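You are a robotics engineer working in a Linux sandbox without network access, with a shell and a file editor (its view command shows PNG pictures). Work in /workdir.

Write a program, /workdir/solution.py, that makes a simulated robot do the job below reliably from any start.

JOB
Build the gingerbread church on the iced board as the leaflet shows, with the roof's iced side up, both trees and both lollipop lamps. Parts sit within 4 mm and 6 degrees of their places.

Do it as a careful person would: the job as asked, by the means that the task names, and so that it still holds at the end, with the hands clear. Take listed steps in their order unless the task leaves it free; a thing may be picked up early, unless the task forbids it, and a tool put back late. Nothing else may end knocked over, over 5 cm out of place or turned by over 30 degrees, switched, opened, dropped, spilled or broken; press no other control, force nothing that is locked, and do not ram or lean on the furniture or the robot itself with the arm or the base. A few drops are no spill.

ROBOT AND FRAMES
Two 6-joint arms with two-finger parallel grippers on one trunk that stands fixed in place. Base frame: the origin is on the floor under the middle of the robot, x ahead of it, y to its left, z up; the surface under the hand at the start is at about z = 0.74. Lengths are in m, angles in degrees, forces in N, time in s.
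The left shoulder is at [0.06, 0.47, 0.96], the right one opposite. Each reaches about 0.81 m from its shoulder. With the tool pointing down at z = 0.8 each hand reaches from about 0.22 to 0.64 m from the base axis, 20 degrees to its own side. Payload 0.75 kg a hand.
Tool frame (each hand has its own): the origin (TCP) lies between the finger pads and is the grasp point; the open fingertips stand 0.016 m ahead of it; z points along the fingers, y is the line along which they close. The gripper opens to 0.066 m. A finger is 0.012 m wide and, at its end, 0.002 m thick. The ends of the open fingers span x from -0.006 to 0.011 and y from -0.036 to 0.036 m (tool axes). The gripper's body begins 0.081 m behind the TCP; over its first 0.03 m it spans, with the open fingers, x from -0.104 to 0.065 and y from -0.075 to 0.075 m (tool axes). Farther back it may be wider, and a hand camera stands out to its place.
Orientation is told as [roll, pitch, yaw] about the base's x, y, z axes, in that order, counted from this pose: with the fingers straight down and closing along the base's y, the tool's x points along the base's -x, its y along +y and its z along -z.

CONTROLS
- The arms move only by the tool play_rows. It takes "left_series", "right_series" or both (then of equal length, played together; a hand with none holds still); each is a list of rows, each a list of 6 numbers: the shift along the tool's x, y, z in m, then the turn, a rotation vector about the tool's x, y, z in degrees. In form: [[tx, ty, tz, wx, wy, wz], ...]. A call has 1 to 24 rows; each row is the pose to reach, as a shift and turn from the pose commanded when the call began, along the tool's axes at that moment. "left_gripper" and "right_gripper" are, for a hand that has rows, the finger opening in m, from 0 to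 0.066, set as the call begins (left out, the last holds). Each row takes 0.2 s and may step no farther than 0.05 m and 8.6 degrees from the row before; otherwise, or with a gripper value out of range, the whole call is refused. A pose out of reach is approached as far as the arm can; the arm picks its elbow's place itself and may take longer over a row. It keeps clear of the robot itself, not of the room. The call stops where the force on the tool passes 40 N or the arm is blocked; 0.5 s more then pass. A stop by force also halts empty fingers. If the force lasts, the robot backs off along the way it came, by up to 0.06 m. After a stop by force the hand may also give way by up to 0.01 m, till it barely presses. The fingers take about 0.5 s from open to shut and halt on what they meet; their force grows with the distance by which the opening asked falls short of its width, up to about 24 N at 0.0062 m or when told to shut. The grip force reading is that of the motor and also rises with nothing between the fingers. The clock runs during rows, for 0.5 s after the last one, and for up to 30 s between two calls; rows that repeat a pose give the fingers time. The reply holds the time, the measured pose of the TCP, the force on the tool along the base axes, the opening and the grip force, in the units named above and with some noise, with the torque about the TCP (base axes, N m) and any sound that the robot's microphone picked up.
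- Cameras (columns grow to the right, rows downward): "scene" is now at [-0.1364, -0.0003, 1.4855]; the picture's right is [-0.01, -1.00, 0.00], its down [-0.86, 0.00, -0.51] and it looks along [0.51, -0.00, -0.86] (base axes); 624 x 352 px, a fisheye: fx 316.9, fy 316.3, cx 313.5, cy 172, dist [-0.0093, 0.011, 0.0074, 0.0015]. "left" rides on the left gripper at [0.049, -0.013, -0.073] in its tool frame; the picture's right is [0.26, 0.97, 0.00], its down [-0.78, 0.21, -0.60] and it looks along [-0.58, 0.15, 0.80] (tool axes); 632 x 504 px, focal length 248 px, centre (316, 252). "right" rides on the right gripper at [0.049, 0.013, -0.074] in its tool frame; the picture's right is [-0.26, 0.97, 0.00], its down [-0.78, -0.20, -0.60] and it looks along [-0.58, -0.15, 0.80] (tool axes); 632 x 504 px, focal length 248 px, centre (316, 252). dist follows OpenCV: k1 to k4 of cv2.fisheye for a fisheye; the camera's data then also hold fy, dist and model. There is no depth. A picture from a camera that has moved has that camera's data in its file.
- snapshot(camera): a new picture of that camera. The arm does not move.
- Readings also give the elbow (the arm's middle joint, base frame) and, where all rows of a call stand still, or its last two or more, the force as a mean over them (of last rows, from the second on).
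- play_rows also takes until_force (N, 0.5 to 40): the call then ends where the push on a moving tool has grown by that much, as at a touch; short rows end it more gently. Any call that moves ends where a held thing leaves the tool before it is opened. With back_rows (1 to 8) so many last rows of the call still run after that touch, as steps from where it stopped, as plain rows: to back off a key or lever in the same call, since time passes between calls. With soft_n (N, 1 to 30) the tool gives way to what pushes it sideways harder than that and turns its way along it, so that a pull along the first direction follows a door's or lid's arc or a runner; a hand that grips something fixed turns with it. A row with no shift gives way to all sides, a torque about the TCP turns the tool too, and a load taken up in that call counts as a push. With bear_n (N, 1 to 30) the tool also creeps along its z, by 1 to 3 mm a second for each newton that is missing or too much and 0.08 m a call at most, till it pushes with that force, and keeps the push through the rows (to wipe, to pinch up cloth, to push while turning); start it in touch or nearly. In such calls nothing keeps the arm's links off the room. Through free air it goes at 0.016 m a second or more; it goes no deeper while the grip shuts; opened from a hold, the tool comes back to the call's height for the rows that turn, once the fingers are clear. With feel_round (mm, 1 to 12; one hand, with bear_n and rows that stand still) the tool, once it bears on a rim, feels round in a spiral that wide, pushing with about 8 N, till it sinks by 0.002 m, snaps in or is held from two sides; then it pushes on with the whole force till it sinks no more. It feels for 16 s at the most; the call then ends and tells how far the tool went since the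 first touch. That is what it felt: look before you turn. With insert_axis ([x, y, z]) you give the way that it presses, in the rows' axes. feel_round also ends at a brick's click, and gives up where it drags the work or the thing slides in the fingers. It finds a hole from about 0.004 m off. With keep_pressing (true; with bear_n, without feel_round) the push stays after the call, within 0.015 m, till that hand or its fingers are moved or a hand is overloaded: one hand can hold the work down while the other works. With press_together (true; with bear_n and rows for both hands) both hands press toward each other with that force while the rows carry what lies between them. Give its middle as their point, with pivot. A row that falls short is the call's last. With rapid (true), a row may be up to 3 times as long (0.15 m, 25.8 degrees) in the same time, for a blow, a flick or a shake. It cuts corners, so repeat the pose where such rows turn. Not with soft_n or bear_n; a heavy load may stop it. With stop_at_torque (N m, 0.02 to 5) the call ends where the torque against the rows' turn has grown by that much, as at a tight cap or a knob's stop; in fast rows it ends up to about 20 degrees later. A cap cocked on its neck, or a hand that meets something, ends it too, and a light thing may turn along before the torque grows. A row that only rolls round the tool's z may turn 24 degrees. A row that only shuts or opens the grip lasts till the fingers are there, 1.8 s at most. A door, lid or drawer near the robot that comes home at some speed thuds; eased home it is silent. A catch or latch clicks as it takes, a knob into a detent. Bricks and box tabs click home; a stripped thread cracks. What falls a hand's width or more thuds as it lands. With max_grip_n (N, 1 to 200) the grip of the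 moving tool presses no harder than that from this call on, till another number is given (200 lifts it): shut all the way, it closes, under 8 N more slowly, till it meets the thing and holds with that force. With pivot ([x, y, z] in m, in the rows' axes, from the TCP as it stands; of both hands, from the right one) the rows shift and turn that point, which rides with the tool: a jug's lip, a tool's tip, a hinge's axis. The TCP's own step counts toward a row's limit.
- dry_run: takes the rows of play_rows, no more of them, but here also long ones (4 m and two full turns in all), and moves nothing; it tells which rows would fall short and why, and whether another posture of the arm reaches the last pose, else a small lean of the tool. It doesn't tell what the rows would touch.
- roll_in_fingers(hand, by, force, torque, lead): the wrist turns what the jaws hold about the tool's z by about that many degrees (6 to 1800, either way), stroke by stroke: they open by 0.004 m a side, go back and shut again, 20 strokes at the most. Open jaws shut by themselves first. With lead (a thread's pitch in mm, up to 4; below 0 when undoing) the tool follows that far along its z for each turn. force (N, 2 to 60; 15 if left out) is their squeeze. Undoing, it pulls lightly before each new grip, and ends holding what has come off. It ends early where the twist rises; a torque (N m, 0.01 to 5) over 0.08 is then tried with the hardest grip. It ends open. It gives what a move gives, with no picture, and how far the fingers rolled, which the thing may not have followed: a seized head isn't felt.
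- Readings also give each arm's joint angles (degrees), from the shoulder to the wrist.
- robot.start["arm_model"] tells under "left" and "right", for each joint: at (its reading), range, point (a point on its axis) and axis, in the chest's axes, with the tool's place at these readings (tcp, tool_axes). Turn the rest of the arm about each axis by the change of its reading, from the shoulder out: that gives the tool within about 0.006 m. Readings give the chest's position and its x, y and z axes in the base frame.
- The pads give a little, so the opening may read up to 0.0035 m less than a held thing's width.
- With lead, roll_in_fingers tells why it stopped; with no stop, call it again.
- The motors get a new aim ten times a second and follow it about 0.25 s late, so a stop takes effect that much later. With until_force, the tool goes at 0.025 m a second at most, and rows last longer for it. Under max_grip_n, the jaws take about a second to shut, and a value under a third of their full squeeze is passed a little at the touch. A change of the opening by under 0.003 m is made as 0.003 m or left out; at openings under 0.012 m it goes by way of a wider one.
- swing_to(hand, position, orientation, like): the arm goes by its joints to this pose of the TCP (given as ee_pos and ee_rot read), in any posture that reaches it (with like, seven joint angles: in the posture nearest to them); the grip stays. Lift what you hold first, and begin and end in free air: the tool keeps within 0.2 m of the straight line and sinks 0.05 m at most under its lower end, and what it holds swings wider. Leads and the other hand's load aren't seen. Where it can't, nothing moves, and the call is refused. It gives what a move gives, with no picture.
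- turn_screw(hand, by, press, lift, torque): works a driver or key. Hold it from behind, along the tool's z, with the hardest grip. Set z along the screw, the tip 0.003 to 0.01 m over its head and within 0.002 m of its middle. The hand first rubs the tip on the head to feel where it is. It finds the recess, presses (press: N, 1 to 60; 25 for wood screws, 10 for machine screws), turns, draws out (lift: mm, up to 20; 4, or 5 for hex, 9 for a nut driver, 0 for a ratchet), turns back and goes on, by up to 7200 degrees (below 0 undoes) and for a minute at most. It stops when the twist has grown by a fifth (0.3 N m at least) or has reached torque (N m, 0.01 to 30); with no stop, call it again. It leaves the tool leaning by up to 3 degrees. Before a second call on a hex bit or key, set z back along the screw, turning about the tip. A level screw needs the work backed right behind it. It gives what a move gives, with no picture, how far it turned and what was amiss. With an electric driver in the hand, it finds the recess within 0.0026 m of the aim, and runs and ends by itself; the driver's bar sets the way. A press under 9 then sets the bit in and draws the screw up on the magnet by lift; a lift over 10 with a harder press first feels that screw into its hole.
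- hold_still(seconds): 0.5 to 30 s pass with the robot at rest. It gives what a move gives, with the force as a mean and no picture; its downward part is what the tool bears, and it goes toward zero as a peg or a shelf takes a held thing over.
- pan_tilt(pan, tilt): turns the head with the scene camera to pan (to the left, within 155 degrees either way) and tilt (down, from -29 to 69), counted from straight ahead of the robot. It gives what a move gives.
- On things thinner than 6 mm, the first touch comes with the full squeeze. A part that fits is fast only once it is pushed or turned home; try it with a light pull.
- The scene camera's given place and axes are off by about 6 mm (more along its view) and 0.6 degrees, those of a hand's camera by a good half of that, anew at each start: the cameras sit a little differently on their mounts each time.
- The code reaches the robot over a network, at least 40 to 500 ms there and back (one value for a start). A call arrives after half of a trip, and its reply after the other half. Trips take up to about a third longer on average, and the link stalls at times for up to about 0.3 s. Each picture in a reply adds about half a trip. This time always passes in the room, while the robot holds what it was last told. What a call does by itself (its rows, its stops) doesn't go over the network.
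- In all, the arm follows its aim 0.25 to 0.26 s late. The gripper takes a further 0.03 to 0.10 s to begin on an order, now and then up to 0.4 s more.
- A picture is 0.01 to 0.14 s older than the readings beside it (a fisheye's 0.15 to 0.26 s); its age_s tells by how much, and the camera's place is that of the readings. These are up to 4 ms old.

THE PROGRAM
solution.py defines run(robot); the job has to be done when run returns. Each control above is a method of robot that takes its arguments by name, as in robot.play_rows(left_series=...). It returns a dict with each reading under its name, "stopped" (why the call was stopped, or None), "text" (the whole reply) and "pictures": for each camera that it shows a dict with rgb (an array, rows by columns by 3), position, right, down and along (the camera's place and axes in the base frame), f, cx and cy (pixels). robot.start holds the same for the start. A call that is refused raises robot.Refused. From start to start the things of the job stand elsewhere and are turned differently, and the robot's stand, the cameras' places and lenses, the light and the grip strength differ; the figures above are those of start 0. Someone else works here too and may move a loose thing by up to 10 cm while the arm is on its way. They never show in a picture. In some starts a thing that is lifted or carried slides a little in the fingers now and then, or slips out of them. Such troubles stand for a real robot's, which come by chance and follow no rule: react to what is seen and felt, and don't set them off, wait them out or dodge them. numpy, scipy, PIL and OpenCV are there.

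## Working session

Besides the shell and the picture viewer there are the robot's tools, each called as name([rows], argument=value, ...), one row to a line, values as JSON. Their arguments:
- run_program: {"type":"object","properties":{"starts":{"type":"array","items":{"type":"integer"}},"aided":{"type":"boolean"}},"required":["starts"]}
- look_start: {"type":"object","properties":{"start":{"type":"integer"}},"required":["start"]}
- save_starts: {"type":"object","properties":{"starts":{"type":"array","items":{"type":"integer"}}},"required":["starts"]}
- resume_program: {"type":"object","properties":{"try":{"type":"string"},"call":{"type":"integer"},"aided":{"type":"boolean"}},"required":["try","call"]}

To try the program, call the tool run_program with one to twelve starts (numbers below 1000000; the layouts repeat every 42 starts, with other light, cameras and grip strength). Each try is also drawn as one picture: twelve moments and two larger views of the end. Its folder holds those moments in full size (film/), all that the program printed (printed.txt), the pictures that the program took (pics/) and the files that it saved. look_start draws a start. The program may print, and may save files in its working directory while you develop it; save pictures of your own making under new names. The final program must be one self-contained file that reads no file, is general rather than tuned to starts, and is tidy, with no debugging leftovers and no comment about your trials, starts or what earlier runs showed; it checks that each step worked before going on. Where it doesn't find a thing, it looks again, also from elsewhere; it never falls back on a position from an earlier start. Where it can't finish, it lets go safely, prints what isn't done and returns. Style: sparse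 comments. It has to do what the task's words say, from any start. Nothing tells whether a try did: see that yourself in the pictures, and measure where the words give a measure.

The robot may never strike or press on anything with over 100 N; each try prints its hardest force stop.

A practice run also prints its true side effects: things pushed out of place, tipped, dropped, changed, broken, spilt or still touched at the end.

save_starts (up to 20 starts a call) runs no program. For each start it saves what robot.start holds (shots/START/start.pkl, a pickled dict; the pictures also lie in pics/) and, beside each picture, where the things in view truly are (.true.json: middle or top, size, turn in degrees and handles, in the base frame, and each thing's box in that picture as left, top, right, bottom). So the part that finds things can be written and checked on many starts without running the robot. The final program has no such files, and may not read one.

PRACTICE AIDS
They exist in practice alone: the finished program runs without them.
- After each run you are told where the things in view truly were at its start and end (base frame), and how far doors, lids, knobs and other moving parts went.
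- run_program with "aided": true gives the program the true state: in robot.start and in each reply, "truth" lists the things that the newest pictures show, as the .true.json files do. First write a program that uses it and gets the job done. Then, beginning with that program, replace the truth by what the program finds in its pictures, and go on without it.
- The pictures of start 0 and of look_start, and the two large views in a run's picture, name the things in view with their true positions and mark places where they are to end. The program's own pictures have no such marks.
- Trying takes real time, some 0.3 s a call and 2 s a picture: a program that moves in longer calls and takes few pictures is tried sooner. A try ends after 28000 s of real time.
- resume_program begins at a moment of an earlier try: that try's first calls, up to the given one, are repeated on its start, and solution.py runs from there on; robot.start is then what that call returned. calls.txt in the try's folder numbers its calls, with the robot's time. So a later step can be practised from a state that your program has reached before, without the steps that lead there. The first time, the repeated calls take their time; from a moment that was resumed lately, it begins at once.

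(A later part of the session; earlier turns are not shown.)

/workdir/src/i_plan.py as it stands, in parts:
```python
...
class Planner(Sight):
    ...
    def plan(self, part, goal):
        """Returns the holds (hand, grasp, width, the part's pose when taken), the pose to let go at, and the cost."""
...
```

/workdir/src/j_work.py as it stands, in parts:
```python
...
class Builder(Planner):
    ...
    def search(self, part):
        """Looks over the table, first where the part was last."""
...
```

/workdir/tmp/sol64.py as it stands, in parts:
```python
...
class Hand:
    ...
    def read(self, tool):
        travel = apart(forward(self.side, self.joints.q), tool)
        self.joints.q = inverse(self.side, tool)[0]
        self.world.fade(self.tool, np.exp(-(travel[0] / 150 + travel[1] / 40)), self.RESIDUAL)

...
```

```bash
cd /workdir && awk '$1>=593 && $1<=720' runs/064_start135/log.txt | cut -c1-4,16-200 | grep -v "uncertainty" | sed -E 's/ (bo0|letr1|ritr2|nawa[0-9]|ga[0-9]|ropa[0-9]|caca9|lotowa1.|uptowa1.|lotrha1.|uptrha1.):[0-9]+\/[0-9]+//g'
```

```text
 593 checkpoint 593
 593 ===== 12 spire
 595 look r cr18:71/90 sp20:75/116 
 595 confirm spire True true-est - (5.9s)
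 595 plan r [ 1. -3. 73.] dir [-0.25  0.66 -0.71] release [  0.0   0.0   0.0 mm   0.0   0.0  69.1 deg] cost 0.8 
 597 look r cr18:67/90 sp20:71/100 
 598 grip r 33 -> 33.0 0.1 N 
 599 line r off [ -0.3   0.3   0.2 mm  -0.1   0.1  -0.2 deg] f [ 0.4 -0.9  2.4]  
 600 line r off [ -0.1   0.7  -0.2 mm  -0.1   0.0  -0.1 deg] f [ 1.7 -0.4  2.7]  
 601 grip r 0 -> 16.8 6.1 N 
 601 take spire [ -0.1  -0.0   2.1 mm  -0.0   0.1  -0.0 deg] (7.5s)
 602 line r off [ -0.6  -0.4  -0.9 mm  -0.0  -0.1   0.2 deg] f [-0.9  0.2 -5.2]  
 602 plan r [ 1. -1. 71.] dir [-0.25  0.66 -0.71] release [  0.0   0.0   0.0 mm  -0.0   0.0   0.0 deg] cost 0.0 
 606 look r ca19:74/25 sp20:67/52 
 609 look l ca19:60/173 sp20:69/75 (5.9s)
 611 look l ca19:62/184 sp20:63/79 (4.2s)
 611 measure_held spire in hand [  0.8  -2.0  71.7 mm -79.4 -115.0 -32.4 deg] true-est - (27.9s)
 612 line r off [  0.2   0.6  -1.1 mm  -0.1  -0.0  -0.1 deg] f [0.6 1.3 2. ] part [  0.2   0.4  10.0 mm   0.0  -0.0  -0.1 deg]
 613 look l ca19:63/184 sp20:68/79 
 614 sink part [  1.7   0.4   2.2 mm  -0.1  -0.3  -0.1 deg] step 6.1 f [0.3 2.2 1. ] 
 615 sink part [  1.4   0.9   1.1 mm   0.1  -0.2  -0.1 deg] step 1.5 f [0.8 2.4 2.6] 
 616 sink part [  1.2   1.0   1.0 mm   0.1  -0.2  -0.1 deg] step 1.5 f [0.6 0.3 2.3] 
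 617 sink part [  0.6   1.4   1.2 mm   0.1  -0.0   0.0 deg] step 1.5 f [ 0.1 -0.8  2.9] 
 618 sink part [ -0.1   2.5   0.8 mm   0.4   0.2  -0.0 deg] step 1.5 f [0.5 4.  5.6] 
 619 sink part [ -0.3   3.0   0.7 mm   0.6   0.3  -0.0 deg] step 1.0 f [0.5 4.1 5.6] 
 619 peck spire 8 through (10.4s)
 620 look l ca19:60/179 sp20:66/46 
 622 grip r 20.2 -> 20.5 0.1 N 
 623 grip r 26 -> 25.7 0.0 N 
 624 line r off [  0.3  -0.9   0.7 mm   0.1   0.0  -0.1 deg] f [ 3.8 10.3  0.9]  
 625 look l ca19:65/186 sp20:60/73 
 626 look r ca19:69/73 sp20:68/71 
 626 placed 12 spire [ -1.9   0.9   0.9 mm  -0.5  -0.5   0.0 deg] true-est -
 630 checkpoint 630
 630 ===== 13 cross
 630 plan r [ 0. -9. 43.] dir [-0.    0.5  -0.87] > l [0. 6. 8.] dir [-0.   -0.97 -0.26] release [  0.0  -0.0   3.5 mm  -0.0   0.0 -180.0 deg] cost 16.3 
 632 look r cr18:52/70 
 633 grip r 24 -> 25.7 0.0 N 
 634 line r off [ -0.0  -0.1  -0.2 mm  -0.1   0.3   0.2 deg] f [ 0.6 -0.4  1.8]  
 635 line r off [  0.3  -0.3  -0.1 mm  -0.2   0.2   0.1 deg] f [0.4 0.3 3.3]  
 636 grip r 0 -> 7.9 23.3 N 
 636 take cross [  0.4   0.0   1.1 mm  -0.0   0.2   0.0 deg] (7.9s)
 637 line r off [  1.7   1.0  -0.3 mm   0.2  -0.6  -0.2 deg] f [ 1.2  0.2 -3.7]  
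 637 plan r [ 0. -9. 43.] dir [-0.    0.5  -0.86] > l [0. 6. 8.] dir [-0.   -0.97 -0.26] release [  0.0   0.0   3.5 mm  -0.0  -0.0 180.0 deg] cost 14.9 
 640 look l cr18:79/99 
 640 measure_held cross in hand [ -0.0 -10.1  43.4 mm -110.6 -110.1 -29.1 deg] true-est - (7.1s)
 643 look l cr18:78/88 ca19:68/13
 644 grip l 24 -> 23.1 0.1 N 
 645 line l off [ -0.1   1.0   0.1 mm   0.4  -0.3  -0.2 deg] f [-1.7  5.6  1.1]  
 646 line l off [  0.2   0.8  -0.7 mm   0.3   0.0  -0.0 deg] f [-3.9  7.6  1.3]  
 647 grip l 0 -> 7.9 20.6 N 
 647 take cross [ -1.6   0.0  -0.7 mm   0.0  -0.5  -0.0 deg] (11.6s)
 649 grip r 11.399999999999999 -> 11.9 0.1 N 
 650 grip r 24 -> 23.8 0.1 N 
 651 line r off [  0.6  -0.6  -0.3 mm  -0.2   0.0   0.1 deg] f [ 4.3  4.2 -0.1]  
 652 plan l [0. 7. 7.] dir [-0.   -0.96 -0.27] release [  0.0   0.0   3.5 mm   0.0  -0.0 180.0 deg] cost 1.3 
 654 look l cr18:60/70 ca19:65/24 
 657 look r cr18:71/79 ca19:66/62 sp20:68/87 (6.1s)
 660 look r cr18:71/58 ca19:74/117 sp20:66/74 
 660 measure_held cross in hand [ -0.1   6.4   7.6 mm  80.3 -80.7  61.2 deg] true-est - (29.3s)
 661 line l off [  0.2  -0.1   0.3 mm  -0.3   0.1  -0.1 deg] f [-0.2 -2.2  2.1] part [  0.8  -0.4  12.3 mm  -0.2  -0.3  -0.1 deg]
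 662 look r cr18:73/58 ca19:72/120 sp20:62/74 
 663 sink part [  0.4   0.3   5.0 mm  -0.1   0.1  -0.3 deg] step 6.5 f [ 0.9 -0.9  2.5] 
 664 sink part [  0.3   0.2   2.5 mm  -0.2   0.3  -0.2 deg] step 1.5 f [ 0.2 -0.3  2.6] 
 665 sink part [  0.7   0.2   1.5 mm  -0.1   0.2  -0.2 deg] step 1.5 f [-0.2  0.6  2.3] 
 666 sink part [  0.3   0.4   0.8 mm  -0.1   0.1  -0.2 deg] step 1.5 f [ 0.4 -1.2  1.8] 
 667 sink part [ -0.0   0.3  -2.2 mm  -0.2   0.3  -0.1 deg] step 1.5 f [-0.8  0.   1.7] 
 668 sink part [ -0.1   0.7  -2.8 mm  -0.1   0.2  -0.2 deg] step 2.0 f [0.3 0.  2.5] 
 668 peck cross 9 through (10.2s)
 669 look r cr18:79/43 ca19:69/123 sp20:71/52 (5.4s)
 671 grip l 11.399999999999999 -> 10.9 0.1 N 
 672 grip l 17 -> 16.8 0.0 N 
 673 line l off [  0.4   0.6  -0.9 mm   0.1  -0.0   0.1 deg] f [ 2.4 -5.5 -2.7]  
 674 look r cr18:11/88 ca19:76/123 sp20:69/66 (8.8s)
 675 look l cr18:14/97 ca19:71/80 sp20:62/48 (8.6s)
 675 placed 13 cross [ -3.0   1.3   0.0 mm   0.0   0.0   0.0 deg] true-est -
 681 look l cr18:23/109 ca19:71/142 sp20:62/
 683 look l cr18:17/100 ca19:67/127 sp20:70/69 lo22:80/79 (
 685 look l cr18:26/100 ca19:72/153 sp20:63/73 lo22:81/95 (7.8s)
 685 confirm cross False true-est - (45.3s)
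 685 lose cross 
 687 look l ca19:69/165 sp20:71/84 lo22:80/78 (4
 687 confirm spire True true-est - (10.2s)
 689 look l ca19:71/109 sp20:70/90 lo22:82/75 
 690 grip l 33 -> 33.0 0.1 N 
 691 line l off [  0.0  -0.4   1.0 mm  -0.2   0.1  -0.0 deg] f [ 6.8 -6.8  0.9]  
 692 line l off [  0.3  -0.8  -1.2 mm   0.0   0.0  -0.0 deg] f [-1.3  0.8  0.8]  
 693 grip l 0 -> 17.2 6.1 N 
 693 take spire [ -0.8   0.0   2.9 mm   0.0   0.1  -0.0 deg] (11.3s)
 694 line l off [  0.1  -0.1  -0.5 mm   0.2   0.1  -0.0 deg] f [ 0.1  0.8 -3.2] part [ -0.4   2.2  17.5 mm   0.8  -0.1  -0.2 deg] 
 695 look l ca19:72/140 sp20:76/79 l
 698 look r ca19:70/168 sp20:82/82 lo22:48/16 (4.2s)
 701 look r ca19:60/157 sp20:77/85 
 701 measure_held spire in hand [  1.8   1.7  77.7 mm -60.5 169.3   0.7 deg] true-est - (28.2s)
 702 line l off [ -0.3  -1.0  -0.5 mm  -0.0   0.1   0.1 deg] f [ 0.4 -1.5  2.1] part [  1.0  -0.7  10.5 mm  -0.1  -0.0   0.1 deg]
 703 look r ca19:61/149 sp20:78/90 
 704 sink part [  0.4  -0.9   4.5 mm  -0.1   0.1   0.1 deg] step 6.1 f [-0.4  0.5  1.6] 
 705 sink part [  0.3  -0.8   2.2 mm  -0.1   0.1   0.1 deg] step 1.5 f [ 0.8 -2.   1.3] 
 706 sink part [  0.2  -0.8   1.7 mm  -0.1   0.1   0.1 deg] step 1.5 f [-1.5  1.3  1. ] 
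 707 sink part [  1.0  -0.2   0.8 mm   0.0  -0.0   0.1 deg] step 1.5 f [ 2.  -2.8  5. ] 
 708 sink part [  1.4   0.0   0.7 mm   0.1  -0.1   0.1 deg] step 1.5 f [ 0.5 -1.7  6.1] 
 708 peck spire 8 CAUGHT (8.1s)
 709 look r ca19:60/140 sp20:78/55 
 711 grip l 20.2 -> 20.8 0.0 N 
 712 grip l 26 -> 25.7 0.1 N 
 713 line l off [  0.2   0.3  -0.8 mm   0.1  -0.0   0.0 deg] f [-5.7  7.9 -3.6]  
 714 look r ca19:64/141 sp20:57/86 
 715 look l ca19:69/141 sp20:69/85 lo22:81/76 
 715 straighten spire [ -0.5   0.8   0.5 mm   0.2   0.2  -0.0 deg] (80.7s)
 717 checkpoint 717
 717 ===== 13 cross
 720 look l ca19:61/201 sp20:61/15 lo22:73/68 (4.3s)
```

```bash
cd /workdir && cat sh.py; python3 sh.py 064_start96 0.5 3 714 728 733 734 && cp tmp/a.png tmp/b.png; python3 sh.py 064_start135 0.5 3 654 669 674 675; python3 -c "
from PIL import Image
a,b=Image.open('/workdir/tmp/a.png'),Image.open('/workdir/tmp/b.png');print(a.size)"
```

```text
import sys,glob
from tools import *
run=sorted(glob.glob('runs/%s*'%sys.argv[1]))[0];sc=float(sys.argv[2]);n=int(sys.argv[3])
ims=[]
for a in sys.argv[4:]:
    a,*crop=a.split(':')
    if a.isdigit(): a=str(min((int(f[-8:-4]) for f in glob.glob(f'{run}/v*.jpg')),key=lambda k:abs(k-int(a))))
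    f=(glob.glob(f'{run}/v{int(a):04d}.jpg') if a.isdigit() else glob.glob(f'{run}/**/{a}*',recursive=True))[0];im=load(f)
    if '/pics/' in f and 'scene' not in f: im=im[::-1,::-1]
    if crop: x,y,w,h=map(int,crop[0].split(','));im=im[y:y+h,x:x+w]
    ims.append(label(cv2.resize(np.ascontiguousarray(im),None,fx=sc,fy=sc,interpolation=cv2.INTER_AREA if sc<1 else cv2.INTER_CUBIC),a))
save('tmp/a.png',grid(ims,n))
(1896, 1008)
```

View /workdir/tmp/b.png

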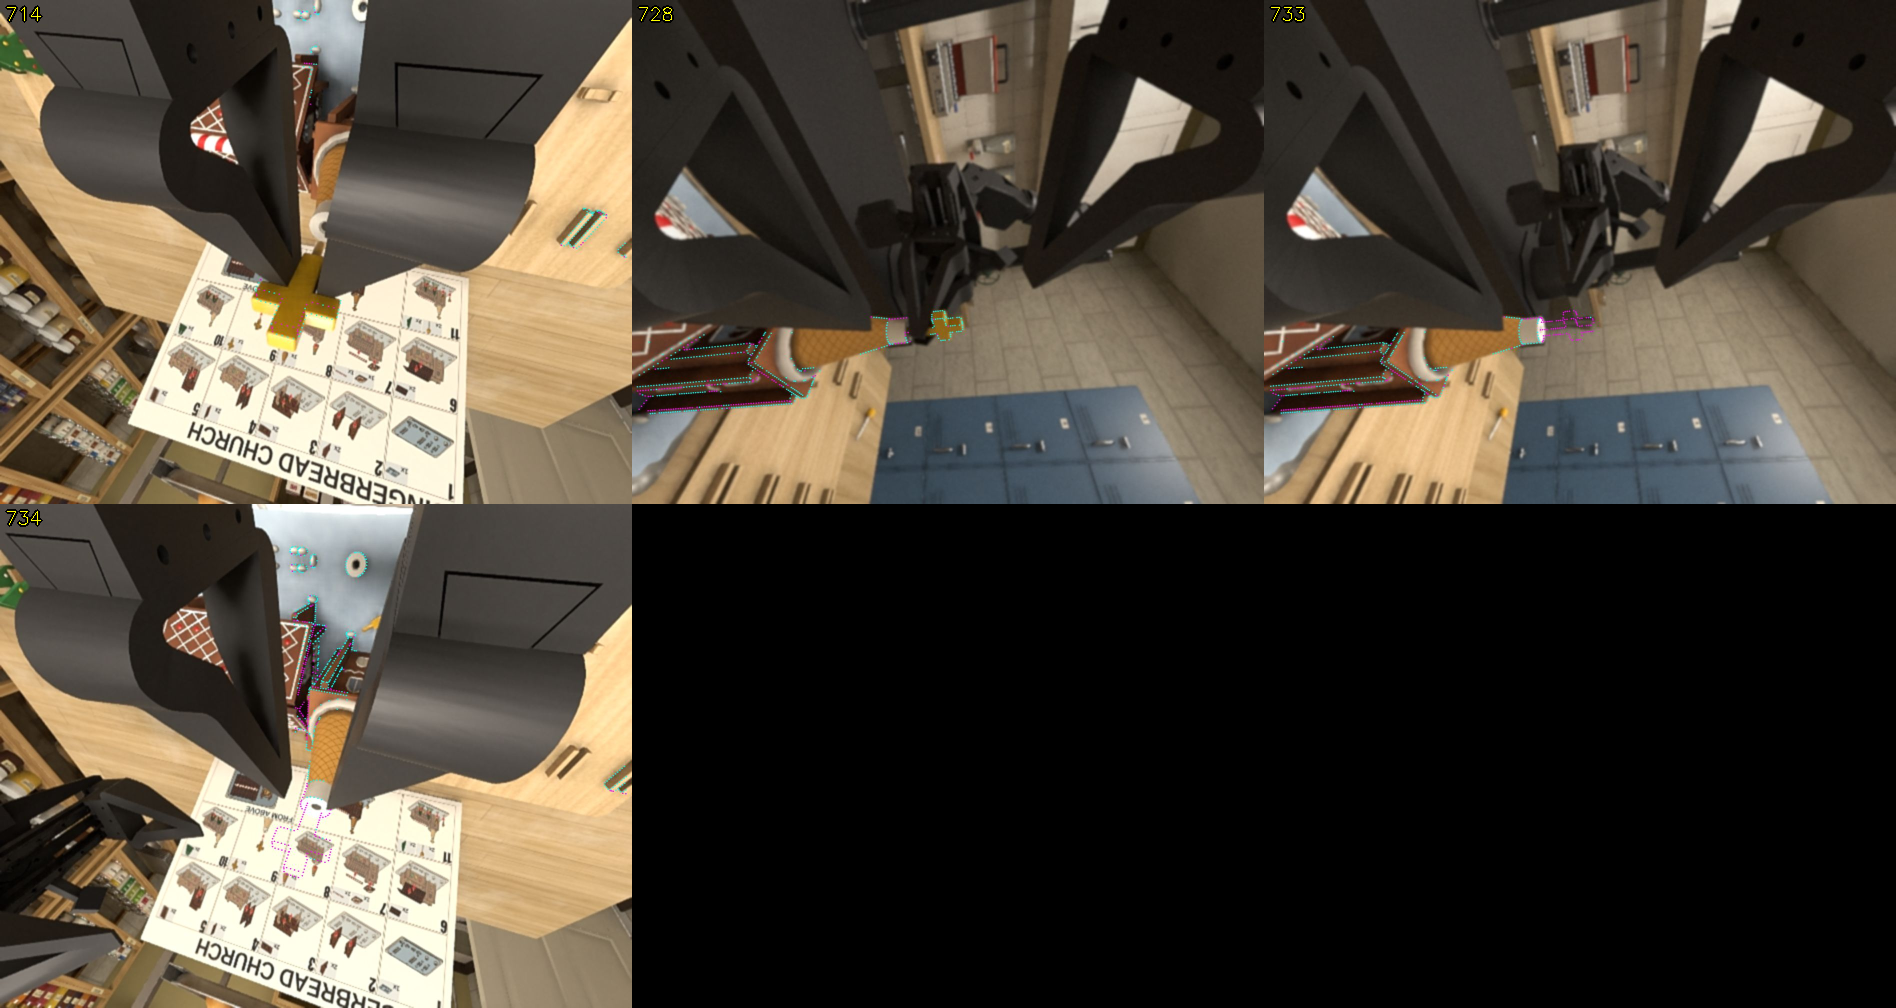

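```bash
cd /workdir && cat > gs.py <<'EOF'
"""gs.py GOALNO: last plan and outcome of each placement"""
import glob,re,sys,collections
k=sys.argv[1];res=collections.defaultdict(list)
for f in sorted(glob.glob('runs/05[0-9]*/log.txt')+glob.glob('runs/0[6-9]*/log.txt')):
    cur=None;L=open(f).read().split('\n')
    for i,l in enumerate(L):
        w=l.split()
        if len(w)<5: continue
        if w[3]=='=====': cur=w[4];plan=None;first=None
        elif cur==k and w[3]=='plan' and 'NONE' not in l: plan=l[21:].split('release')[0].split('>')[-1].strip();first=first or l.count('>')
        elif cur==k and w[3]=='placed':
            nxt=''
            for m in L[i+1:]:
                if '=====' in m: break
                nxt+=m
            tag='LOST' if re.search(r' lose ',nxt) else 'str' if 'straighten' in nxt else 'ok'
            v=[float(x) for x in re.findall(r'-?\d+\.\d*',plan)]
            res[(plan[0],round(v[2]/5)*5,*[round(x*4)/4 for x in v[3:]])].append('%s:%s%s'%(f[5:-8].replace('_start','/'),tag,'' if tag=='ok' else '!'))
for key in sorted(res): print(key,len(res[key]),' '.join(r for r in res[key] if '!' in r))
EOF
python3 gs.py 13; echo; python3 gs.py 12; echo; python3 gs.py 10
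```

```text
('l', 5, 0.0, -1.0, -0.25) 1 064/135:LOST!
('l', 5, 0.0, -1.0, 0.0) 1 
('l', 10, 0.0, -1.0, -0.25) 2 062/96:LOST! 064/96:LOST!
('l', 15, 0.0, -1.0, 0.25) 1 
('l', 15, 0.0, 1.0, 0.0) 1 064/162:LOST!
('l', 15, 0.0, 1.0, 0.25) 3 
('l', 20, 0.0, -1.0, 0.25) 4 
('l', 20, 0.0, 1.0, 0.0) 1 
('l', 20, 0.0, 1.0, 0.25) 6 
('l', 25, 0.5, 0.0, -0.75) 1 062/85:LOST!
('l', 30, -0.75, 0.0, -0.5) 3 
('l', 35, -0.5, 0.0, -0.75) 1 
('l', 40, 0.0, 0.0, -1.0) 1 062/85:str!
('r', 25, -0.75, 0.0, -0.75) 1 
('r', 25, -0.75, 0.0, -0.5) 1 
('r', 25, 0.5, 0.0, -0.75) 3 
('r', 25, 0.75, 0.0, -0.75) 2 
('r', 30, -0.75, 0.0, -0.5) 2 
('r', 30, -0.5, 0.0, -0.75) 1 
('r', 35, -0.5, 0.0, -0.75) 1 
('r', 35, 0.5, 0.0, -0.75) 1 

('l', 70, -0.5, -0.25, -0.75) 1 
('l', 70, 0.0, 0.0, -1.0) 1 
('l', 70, 0.5, -0.5, -0.75) 1 
('l', 75, -0.25, 0.5, -0.75) 1 
('l', 75, 0.5, -0.5, -0.75) 1 
('l', 75, 0.5, 0.5, -0.75) 1 
('l', 80, -0.75, -0.25, -0.75) 1 
('l', 80, 0.25, -0.25, -1.0) 1 
('l', 80, 0.5, -0.5, -0.75) 1 
('l', 80, 0.75, -0.25, -0.75) 1 
('r', 70, -0.5, 0.0, -0.75) 1 
('r', 70, -0.25, 0.75, -0.75) 1 
('r', 70, 0.75, 0.0, -0.5) 1 
('r', 75, -1.0, 0.25, -0.25) 1 
('r', 75, -0.75, -0.5, -0.5) 1 
('r', 75, -0.75, 0.25, -0.75) 1 
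('r', 75, -0.75, 0.5, -0.5) 1 
('r', 75, -0.5, 0.5, -0.75) 1 
('r', 75, -0.25, -0.75, -0.5) 2 
('r', 75, -0.25, 0.75, -0.75) 1 
('r', 75, 0.0, -0.75, -0.75) 2 
('r', 75, 0.25, 0.75, -0.75) 1 
('r', 75, 0.5, 0.25, -0.75) 1 064/142:LOST!
('r', 75, 0.75, 0.25, -0.75) 1 
('r', 75, 1.0, 0.0, 0.0) 2 064/167:str!
('r', 75, 1.0, 0.25, -0.25) 1 
('r', 80, -0.5, 0.25, -1.0) 1 
('r', 80, 0.25, 0.0, -1.0) 1 
('r', 80, 0.25, 0.25, -1.0) 1 
('r', 80, 0.75, 0.0, -0.5) 4 

('l', 10, -0.5, 0.0, -0.75) 1 
('l', 10, 0.0, -0.75, -0.5) 1 062/90:LOST!
('l', 10, 0.0, -0.5, -0.75) 1 
('l', 10, 0.0, 0.0, -1.0) 3 
('l', 10, 0.5, 0.0, -0.75) 1 
('l', 10, 0.75, 0.0, -0.5) 1 
('l', 15, 0.0, 0.0, -1.0) 7 
('l', 15, 0.0, 0.25, -1.0) 3 
('l', 15, 0.25, 0.0, -1.0) 3 
('l', 20, 0.0, 0.0, -1.0) 3 
('r', 10, -0.5, 0.0, -0.75) 1 064/135:str!
('r', 10, 0.0, -0.5, -0.75) 3 
('r', 10, 0.25, 0.0, -1.0) 1 
('r', 15, -0.75, 0.0, -0.75) 1 
('r', 15, 0.0, -0.75, -0.75) 1 
('r', 15, 0.0, -0.25, -1.0) 1 
('r', 15, 0.0, 0.25, -1.0) 1 
('r', 15, 0.25, 0.0, -1.0) 1 
('r', 15, 0.75, 0.0, -0.75) 1 
('r', 20, -0.5, 0.0, -0.75) 1 
```

```bash
cd /workdir && awk '$1>=526 && $1<=760' runs/064_start162/log.txt | cut -c1-4,16-200 | grep -v "uncertainty" | sed -E 's/ (bo0|letr1|ritr2|nawa[0-9]|ga[0-9]|ropa[0-9]|caca9|lotowa1.|uptowa1.|lotrha1.|uptrha1.|lo2.):[0-9]+\/[0-9]+//g' | cut -c1-150; grep -E "spire|sp20" runs/064_start162/log.txt | head -12 | cut -c1-200
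```

```text
 526 checkpoint 526
 526 ===== 12 spire
 529 look r 
 531 look r cr18:77/63 
 531 hunt spire [301. -88. 751.] 0.62 [ 0.99  0.08 -0.14] - (6.0s)
 534 look r cr18:78/78 sp20:59/93 (4.3s)
 534 confirm spire True true-est - (8.8s)
 534 search spire (37.5s)
 534 plan r [-13.   0.   7.] dir [ 0.97 -0.03 -0.26] > l [ 3. -0. 73.] dir [-0.5   0.02 -0.87] release [  0.0   0.0   0.0 mm  -0.0   0.0   1.8 deg] co
 537 look r cr18:74/22 sp20:51/120 (5.3s)
 537 FAILED in close_on the spire is not where it was
 537 FAILED in take the spire is not where it was
 537 FAILED in carry the spire is not where it was
 541 look r cr18:73/64 sp20:60/134 (7.0s)
 541 confirm spire True true-est - (10.7s)
 541 checkpoint 541
 541 ===== 12 spire
 543 look r cr18:74/96 sp20:64/93 (4.8s)
 543 confirm spire True true-est - (7.4s)
 543 plan r [-12.   1.   4.] dir [ 1.   -0.07  0.  ] > l [ 2. -2. 73.] dir [-0.33  0.38 -0.87] release [  0.0   0.0   0.0 mm  -0.0   0.0  49.2 deg] co
 546 look r cr18:71/19 sp20:58/86 
 546 FAILED in close_on the spire is not where it was
 546 FAILED in take the spire is not where it was
 546 FAILED in carry the spire is not where it was
 550 look r sp20:52/122 (6.0s)
 552 look r cr18:76/83 sp20:63/89 (6.3s)
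 555 look r sp20:54/140 (7.4s)
 555 confirm spire True true-est - (33.1s)
 555 checkpoint 555
 555 ===== 12 spire
 557 look r cr18:77/103 sp20:56/98 (6.2s)
 557 confirm spire True true-est - (9.9s)
 557 plan r [-12.   0.   4.] dir [ 1.   -0.04  0.  ] > l [-3.  0. 80.] dir [-0.  0. -1.] release [  0.0   0.0   0.0 mm   0.0   0.0 -178.0 deg] cost 14
 559 look r cr18:70/126 sp20:63/84 
 560 grip r 55 -> 54.8 0.2 N 
 561 line r off [ -0.3  -0.2  -0.6 mm   0.0   0.1   0.1 deg] f [-3.5 -4.6  1.8]  
 562 line r off [  0.1  -0.3  -0.1 mm   0.1   0.0  -0.1 deg] f [1.4 0.5 0.6]  
 563 grip r 0 -> 34.8 5.9 N 
 563 take spire [ -1.0   0.0   2.3 mm   0.0  -0.0  -0.0 deg] (8.2s)
 564 line r off [  0.0  -0.1   0.1 mm   0.0  -0.2  -0.1 deg] f [ 0.4  0.1 -4.2]  
 564 plan r [-10.   0.   3.] dir [ 1.   -0.04 -0.  ] > l [ 3. -0. 80.] dir [-0.  0. -1.] release [  0.0   0.0   0.0 mm   0.0   0.0   0.0 deg] cost 12.
 569 look l sp20:58/110 (5.9s)
 569 measure_held spire in hand [ -3.1   0.5   9.0 mm 120.1   0.0 131.0 deg] true-est - (10.3s)
 570 plan r [-3.  0.  9.] dir [ 1.   -0.03  0.09] > l [ 3. -0. 80.] dir [-0.  0. -1.] release [  0.0   0.0   0.0 mm   0.0   0.0   0.0 deg] cost 12.8 
 575 look l sp20:73/79 
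 575 measure_held spire in hand [ -1.2  -0.3   7.6 mm 120.2  -3.2 131.5 deg] true-est - (7.1s)
 578 look l sp20:68/99 
 579 grip l 33 -> 32.5 0.1 N 
 580 line l off [  0.2   0.7   0.0 mm   0.1  -0.0   0.0 deg] f [-5.1  4.8  0.8]  
 581 line l off [  0.1   1.2   0.0 mm   0.0   0.1   0.2 deg] f [-4.6  4.9  1. ]  
 582 grip l 0 -> 16.8 7.3 N 
 582 take spire [ -0.6  -0.0  -0.5 mm  -0.0  -0.3   0.0 deg] (13.7s)
 584 grip r 42.400000000000006 -> 42.3 0.1 N 
 585 grip r 55 -> 55.4 0.0 N 
 586 line r off [  0.1  -0.5  -0.4 mm   0.2   0.3  -0.3 deg] f [ 3.2  4.2 -5.7]  
 588 plan l [ 4. -0. 81.] dir [ 0.  0. -1.] release [  0.0   0.0   0.0 mm   0.0   0.0   0.0 deg] cost 0.0 
 591 look l ca19:72/136 sp20:66/81 (8.4s)
 594 look r ca19:71/144 sp20:68/41 (6.5s)
 597 look r ca19:68/151 sp20:53/73 (4.3s)
 599 look r ca19:67/161 sp20:59/86 (4.3s)
 599 measure_held spire in hand [  1.8  -0.0  71.8 mm  -0.2 176.5   1.4 deg] true-est - (37.2s)
 601 plan l [ 2. -0. 72.] dir [ 0.06  0.02 -1.  ] release [  0.0   0.0   0.0 mm   0.0   0.0   0.0 deg] cost 0.0 
 603 look l ca19:72/148 sp20:59/95 (5.0s)
 606 look r ca19:69/130 sp20:60/56 
 608 look r ca19:68/148 sp20:56/100 (5.7s)
 608 measure_held spire in hand [  2.1  -0.1  71.7 mm  -0.3 177.9   1.3 deg] true-est - (24.2s)
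 609 line l off [  0.1  -0.7   0.3 mm  -0.1  -0.1  -0.3 deg] f [0.7 1.  2.5] part [  0.2   0.8  11.1 mm   0.2  -0.1  -0.3 deg]
 610 look r ca19:68/140 sp20:52/90 (4.2s)
 611 line l off [  0.5  -0.1   0.4 mm  -0.2   0.1  -0.0 deg] f [ 0.1 -0.9  2. ] part [ -0.4   0.8  11.3 mm  -0.1  -0.2  -0.1 deg]
 612 sink part [ -1.2   0.8   4.5 mm  -0.1   0.0  -0.0 deg] step 6.6 f [0.7 0.9 2.2] 
 613 sink part [ -1.4   0.9   3.1 mm  -0.1  -0.0   0.1 deg] step 1.5 f [ 0.5 -0.2  2.7] 
 614 sink part [ -1.3   1.1   1.8 mm  -0.1  -0.0   0.0 deg] step 1.5 f [0.  0.  3.5] 
 615 sink part [ -1.2   1.6   1.4 mm   0.0  -0.0   0.1 deg] step 1.5 f [0.8 0.2 4.3] 
 616 sink part [ -1.1   2.2   0.5 mm   0.1  -0.0   0.1 deg] step 1.5 f [ 0.5 -1.5  4.9] 
 616 peck spire 8 CAUGHT (11.9s)
 617 look r ca19:68/141 sp20:63/62 (8.4s)
 619 grip l 20.2 -> 20.6 0.0 N 
 620 grip l 26 -> 25.8 0.2 N 
 621 line l off [ -0.3  -0.2  -0.2 mm  -0.2   0.1  -0.0 deg] f [ 0.3 -1.7 -3.8]  
 622 look r ca19:71/139 sp20:39/87 (7.5s)
 623 look l ca19:72/155 sp20:65/90 
 623 placed 12 spire [ -0.4  -0.8  -0.3 mm  -0.5  -1.4   0.0 deg] true-est -
 628 look l ca19:74/199 sp20:33/110 (8.3s)
 630 look l ca19:74/150 sp20:44/93 (8.4s)
 632 look l ca19:75/119 sp20:26/50 (5.4s)
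 632 confirm spire True true-est - (37.9s)
 632 checkpoint 632
 632 ===== 13 cross
 632 plan l [-0.  0. 35.] dir [-0.5  -0.   -0.87] release [  0.0   0.0   3.5 mm  -0.0   0.0 -180.0 deg] cost 3.8 
 635 look l cr18:74/84 
 636 grip l 22 -> 21.7 0.1 N 
 637 line l off [ -0.1   0.4  -0.2 mm   0.2  -0.1  -0.0 deg] f [-4.2  9.   1.7]  
 638 line l off [  0.1   0.7   0.3 mm  -0.1  -0.2   0.0 deg] f [-4.1 10.9  1.7]  
 639 grip l 0 -> 6.1 30.7 N 
 639 take cross [  0.3   0.0   0.1 mm  -0.0   0.3  -0.0 deg] (9.6s)
 640 line l off [ -0.3   0.5  -0.2 mm   0.2   0.1   0.0 deg] f [-0.3 -0.5 -3.5]  
 640 plan l [-0. -0. 35.] dir [-0.5  -0.   -0.87] release [ -0.0   0.0   3.5 mm  -0.0  -0.0 180.0 deg] cost 0.0 
 643 look l cr18:71/86 ca19:68/64 sp20:57/108 
 646 look r cr18:70/77 ca19:71/171 sp20:23/86 (8.9s)
 648 look r cr18:73/63 ca19:74/132 sp20:33/83 (9.7s)
 650 look r cr18:71/54 ca19:70/105 sp20:41/68 (6.4s)
 650 measure_held cross in hand [ -0.3  -0.1  34.4 mm 173.1   0.5 -46.4 deg] true-est - (39.8s)
 651 line l off [ -0.3  -0.1  -0.0 mm   0.0   0.0   0.3 deg] f [0.1 1.  3.2] part [  0.4   0.2  12.2 mm  -0.1   0.0   0.3 deg]
 652 look r cr18:74/45 ca19:73/108 sp20:40/67 
 653 line l off [ -0.6  -0.1  -0.4 mm  -0.0   0.1   0.2 deg] f [ 0.9 -1.8  2.9] part [  0.6  -0.2  11.7 mm  -0.1  -0.1   0.2 deg]
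 654 sink part [  0.7  -0.0   5.7 mm  -0.1  -0.1   0.1 deg] step 6.4 f [ 0.4 -0.2  2.6] 
 655 sink part [  0.7  -0.2   3.9 mm  -0.1  -0.1   0.2 deg] step 1.5 f [ 1.1 -1.8  2.8] 
 656 sink part [  0.4   0.2   2.8 mm  -0.1  -0.1   0.1 deg] step 1.5 f [ 0.  -1.   2.9] 
 657 sink part [  0.6  -0.2   1.0 mm  -0.2  -0.1   0.1 deg] step 1.5 f [ 1.1 -1.2  1.5] 
 658 sink part [  0.5  -0.1   0.3 mm  -0.1  -0.1   0.0 deg] step 1.5 f [ 0.9 -0.1  2.8] 
 659 sink part [  0.6  -0.0  -1.9 mm  -0.1  -0.2   0.1 deg] step 2.0 f [ 0.4 -1.5  3.9] 
 659 peck cross 9 through (10.5s)
 660 look r cr18:76/33 ca19:69/101 sp20:37/58 (5.0s)
 661 look l cr18:69/74 ca19:73/75 sp20:61/106 
 665 look r cr18:72/60 ca19:75/135 sp20:34/95
 667 look r cr18:65/66 ca19:72/140 sp20:40/95 (4.4s)
 669 look r cr18:69/54 ca19:73/133 sp20:27/53 (9.7s)
 669 FAILED in measure_held things do not look as expected around the held cross
 670 line l off [  0.3   0.5   0.3 mm   0.0  -0.1   0.0 deg] f [ 0.2 -0.3 -3.1] part [  2.2   0.2  22.3 mm   0.0  -0.7   0.3 deg] 
 670 FAILED in seat things do not look as expected around the held cross
 675 look r cr18:74/35 ca19:73/127 sp20:39/64 (
 677 look r ca19:72/130 sp20:30/80 (10.9s)
 679 look r cr18:77/36 ca19:74/117 sp20:38/64 (6.0s)
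 679 confirm spire False true-est - (45.4s)
 679 lose spire 
 679 checkpoint 679
 679 ===== 12 spire
 681 line l off [  0.6   0.0   0.4 mm   0.1   0.0   0.0 deg] f [-3.6 -4.5  2.7]  
 681 lose cross 
 683 grip l 9.2 -> 8.7 0.0 N 
 684 grip l 22 -> 21.7 0.0 N 
 685 line l off [  0.6  -0.5   0.1 mm  -0.0  -0.3  -0.2 deg] f [-0.4 -0.6 -3.1]  
 689 look l  
 689 hunt cross [355. 730. 744.] 0.77 [-0.08  1.    0.01] - (8.5s)
 691 look l cr18:73/131 
 694 look l cr18:67/144 
 694 confirm cross True true-est - (12.6s)
 694 search cross (42.5s)
 694 put_aside True (59.9s)
 697 look l ca19:54/28 
 700 look l ca19:70/134 
 702 look l ca19:60/83 
 705 look l ca19:74/141 (5.3s)
 709 look l ca19:59/80 (4.2s)
 709 hunt spire [367. 417. 757.] 0.60 [ 0.33 -0.93 -0.17] - (7.5s)
 712 look l sp20:73/140 
 712 confirm spire True true-est - (8.6s)
 712 search spire (70.6s)
 712 plan l [-9. -0.  2.] dir [0.71 0.02 0.71] > r [  0. -10.  27.] dir [-0.03  0.87 -0.5 ] > l [ 4.  5. 73.] dir [-0.66 -0.7  -0.26] release [  0.0  
 714 look l ca19:72/103 sp20:55/102 (6.1s)
 715 grip l 55 -> 54.8 0.0 N 
 716 line l off [  0.6   0.5   0.4 mm   0.1  -0.2   0.3 deg] f [-2.  -0.6  2.7]  
 717 line l off [  1.0   0.2   0.3 mm  -0.1  -0.4   0.3 deg] f [-2.3  0.2  2.9]  
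 718 grip l 0 -> 37.4 4.9 N 
 718 take spire [  0.1  -0.0   0.1 mm  -0.0   0.2  -0.0 deg] (11.4s)
 719 line l off [ -0.6   0.5  -1.0 mm   0.0   0.2   0.2 deg] f [-0.8 -0.3 -3.9]  
 719 plan l [-9. -0.  2.] dir [0.71 0.02 0.71] > r [  0. -10.  27.] dir [ 0.    0.87 -0.5 ] > l [ 5.  5. 73.] dir [-0.68 -0.68 -0.26] release [  0.0  
 724 look r sp20:36/93 (8.0s)
 726 look r sp20:59/92 
 726 measure_held spire in hand [ -7.9  -0.3  11.9 mm  -0.8  50.6   2.1 deg] true-est - (18.5s)
 728 plan l [-8. -0. 12.] dir [0.77 0.03 0.64] > r [  0. -10.  27.] dir [ 0.    0.87 -0.5 ] > l [ 5.  5. 73.] dir [-0.68 -0.68 -0.26] release [  0.0  
 731 look r sp20:62/108 
 731 measure_held spire in hand [-10.5  -0.2  12.6 mm  -0.1  54.2   3.2 deg] true-est - (8.9s)
 734 look r sp20:51/101 (4.4s)
 735 grip r 50 -> 51.3 0.1 N 
 736 line r off [  0.6  -0.1  -0.5 mm  -0.2  -0.1   0.1 deg] f [-1.9 -6.9  0.8]  
 737 line r off [ -0.3   0.1   0.1 mm  -0.0   0.0  -0.0 deg] f [-2.8 -6.7  1.4]  
 738 grip r 0 -> 36.8 5.3 N 
 740 grip r 50 -> 49.9 0.0 N 
 741 line r off [ -0.2   0.1   0.2 mm   0.1  -0.2   0.0 deg] f [ 0.7  6.1 -2.4]  
 741 FAILED in close_on the fingers missed the spire
 741 FAILED in take the fingers missed the spire
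 741 FAILED in carry the fingers missed the spire
 745 checkpoint 745
 745 ===== 12 spire
 745 plan l [-10.  -0.  13.] dir [0.8  0.02 0.6 ] > r [  0. -10.  27.] dir [ 0.    0.87 -0.5 ] > l [ 0. -1. 77.] dir [-0.   -0.71 -0.71] release [  0.
 749 look r sp20:63/81 
 749 measure_held spire in hand [ -2.6  -6.5   2.8 mm   1.6  54.8   3.7 deg] true-est - (11.5s)
 751 plan l [-3. -7.  3.] dir [0.82 0.01 0.58] > r [  0. -10.  27.] dir [ 0.    0.87 -0.5 ] > l [ 0. -1. 77.] dir [-0.   -0.71 -0.71] release [  0.0  
 755 look r sp20:64/74 (5.8s)
 755 measure_held spire in hand [ -7.7  -8.0  16.1 mm  -1.0  49.8   1.3 deg] true-est - (11.8s)
 757 plan l [-8. -8. 16.] dir [0.76 0.02 0.65] > r [  0. -13.  40.] dir [ 0.    0.97 -0.26] > l [ 1. -1. 77.] dir [ 0.5  -0.5  -0.71] release [  0.0  
 760 look r sp20:49/81 (10.3s)
 760 measure_held spire in hand [ -7.6  -7.2  13.2 mm  -0.8  51.0  -0.7 deg] true-est - (14.4s)
  23    67  185 hunt spire [263. -65. 760.] 0.59 [-0.6   0.8   0.01] - (10.6s)
  25    75  210 look r ritr2:68/303 lotowa10:70/323 lotowa11:78/288 uptowa12:81/127 lotrha14:82/98 lotrha15:78/100 uptrha16:76/71 uptrha17:81/130 cr18:72/105 ca19:78/175 sp20:23/86 (7.6s)
  27    82  230 look r ritr2:64/328 lotowa10:74/275 lotowa11:79/204 uptowa12:75/139 uptowa13:74/39 lotrha14:76/68 lotrha15:78/94 uptrha16:79/62 uptrha17:77/109 cr18:77/53 ca19:86/63 sp20:22/80 (6.7s)
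   spire True [259.8 -64.7 759.8] 
  36   107  280 look r ritr2:62/339 lotowa10:75/301 lotowa11:76/294 uptowa12:74/155 uptowa13:69/145 lotrha14:82/14 lotrha15:76/128 uptrha16:75/113 uptrha17:78/27 cr18:70/74 ca19:65/149 sp20:24/98 (9.7
  38   115  291 look r ritr2:63/82 lotrha15:68/19 uptrha16:49/29 cr18:55/81 ca19:77/92 sp20:11/74 (5.9s)
  40   120  301 look r ritr2:71/113 uptrha16:72/129 cr18:75/85 ca19:76/52 sp20:21/103 (6.5s)
  40   120  301 confirm spire False true-est - (35.9s)
  40   120  301 lose spire 
 526  1387 1651 ===== 12 spire
 531  1403 1680 hunt spire [301. -88. 751.] 0.62 [ 0.99  0.08 -0.14] - (6.0s)
 534  1413 1689 look r ritr2:59/327 lotrha15:72/74 uptrha16:77/138 uptrha17:81/150 cr18:78/78 sp20:59/93 (4.3s)
```

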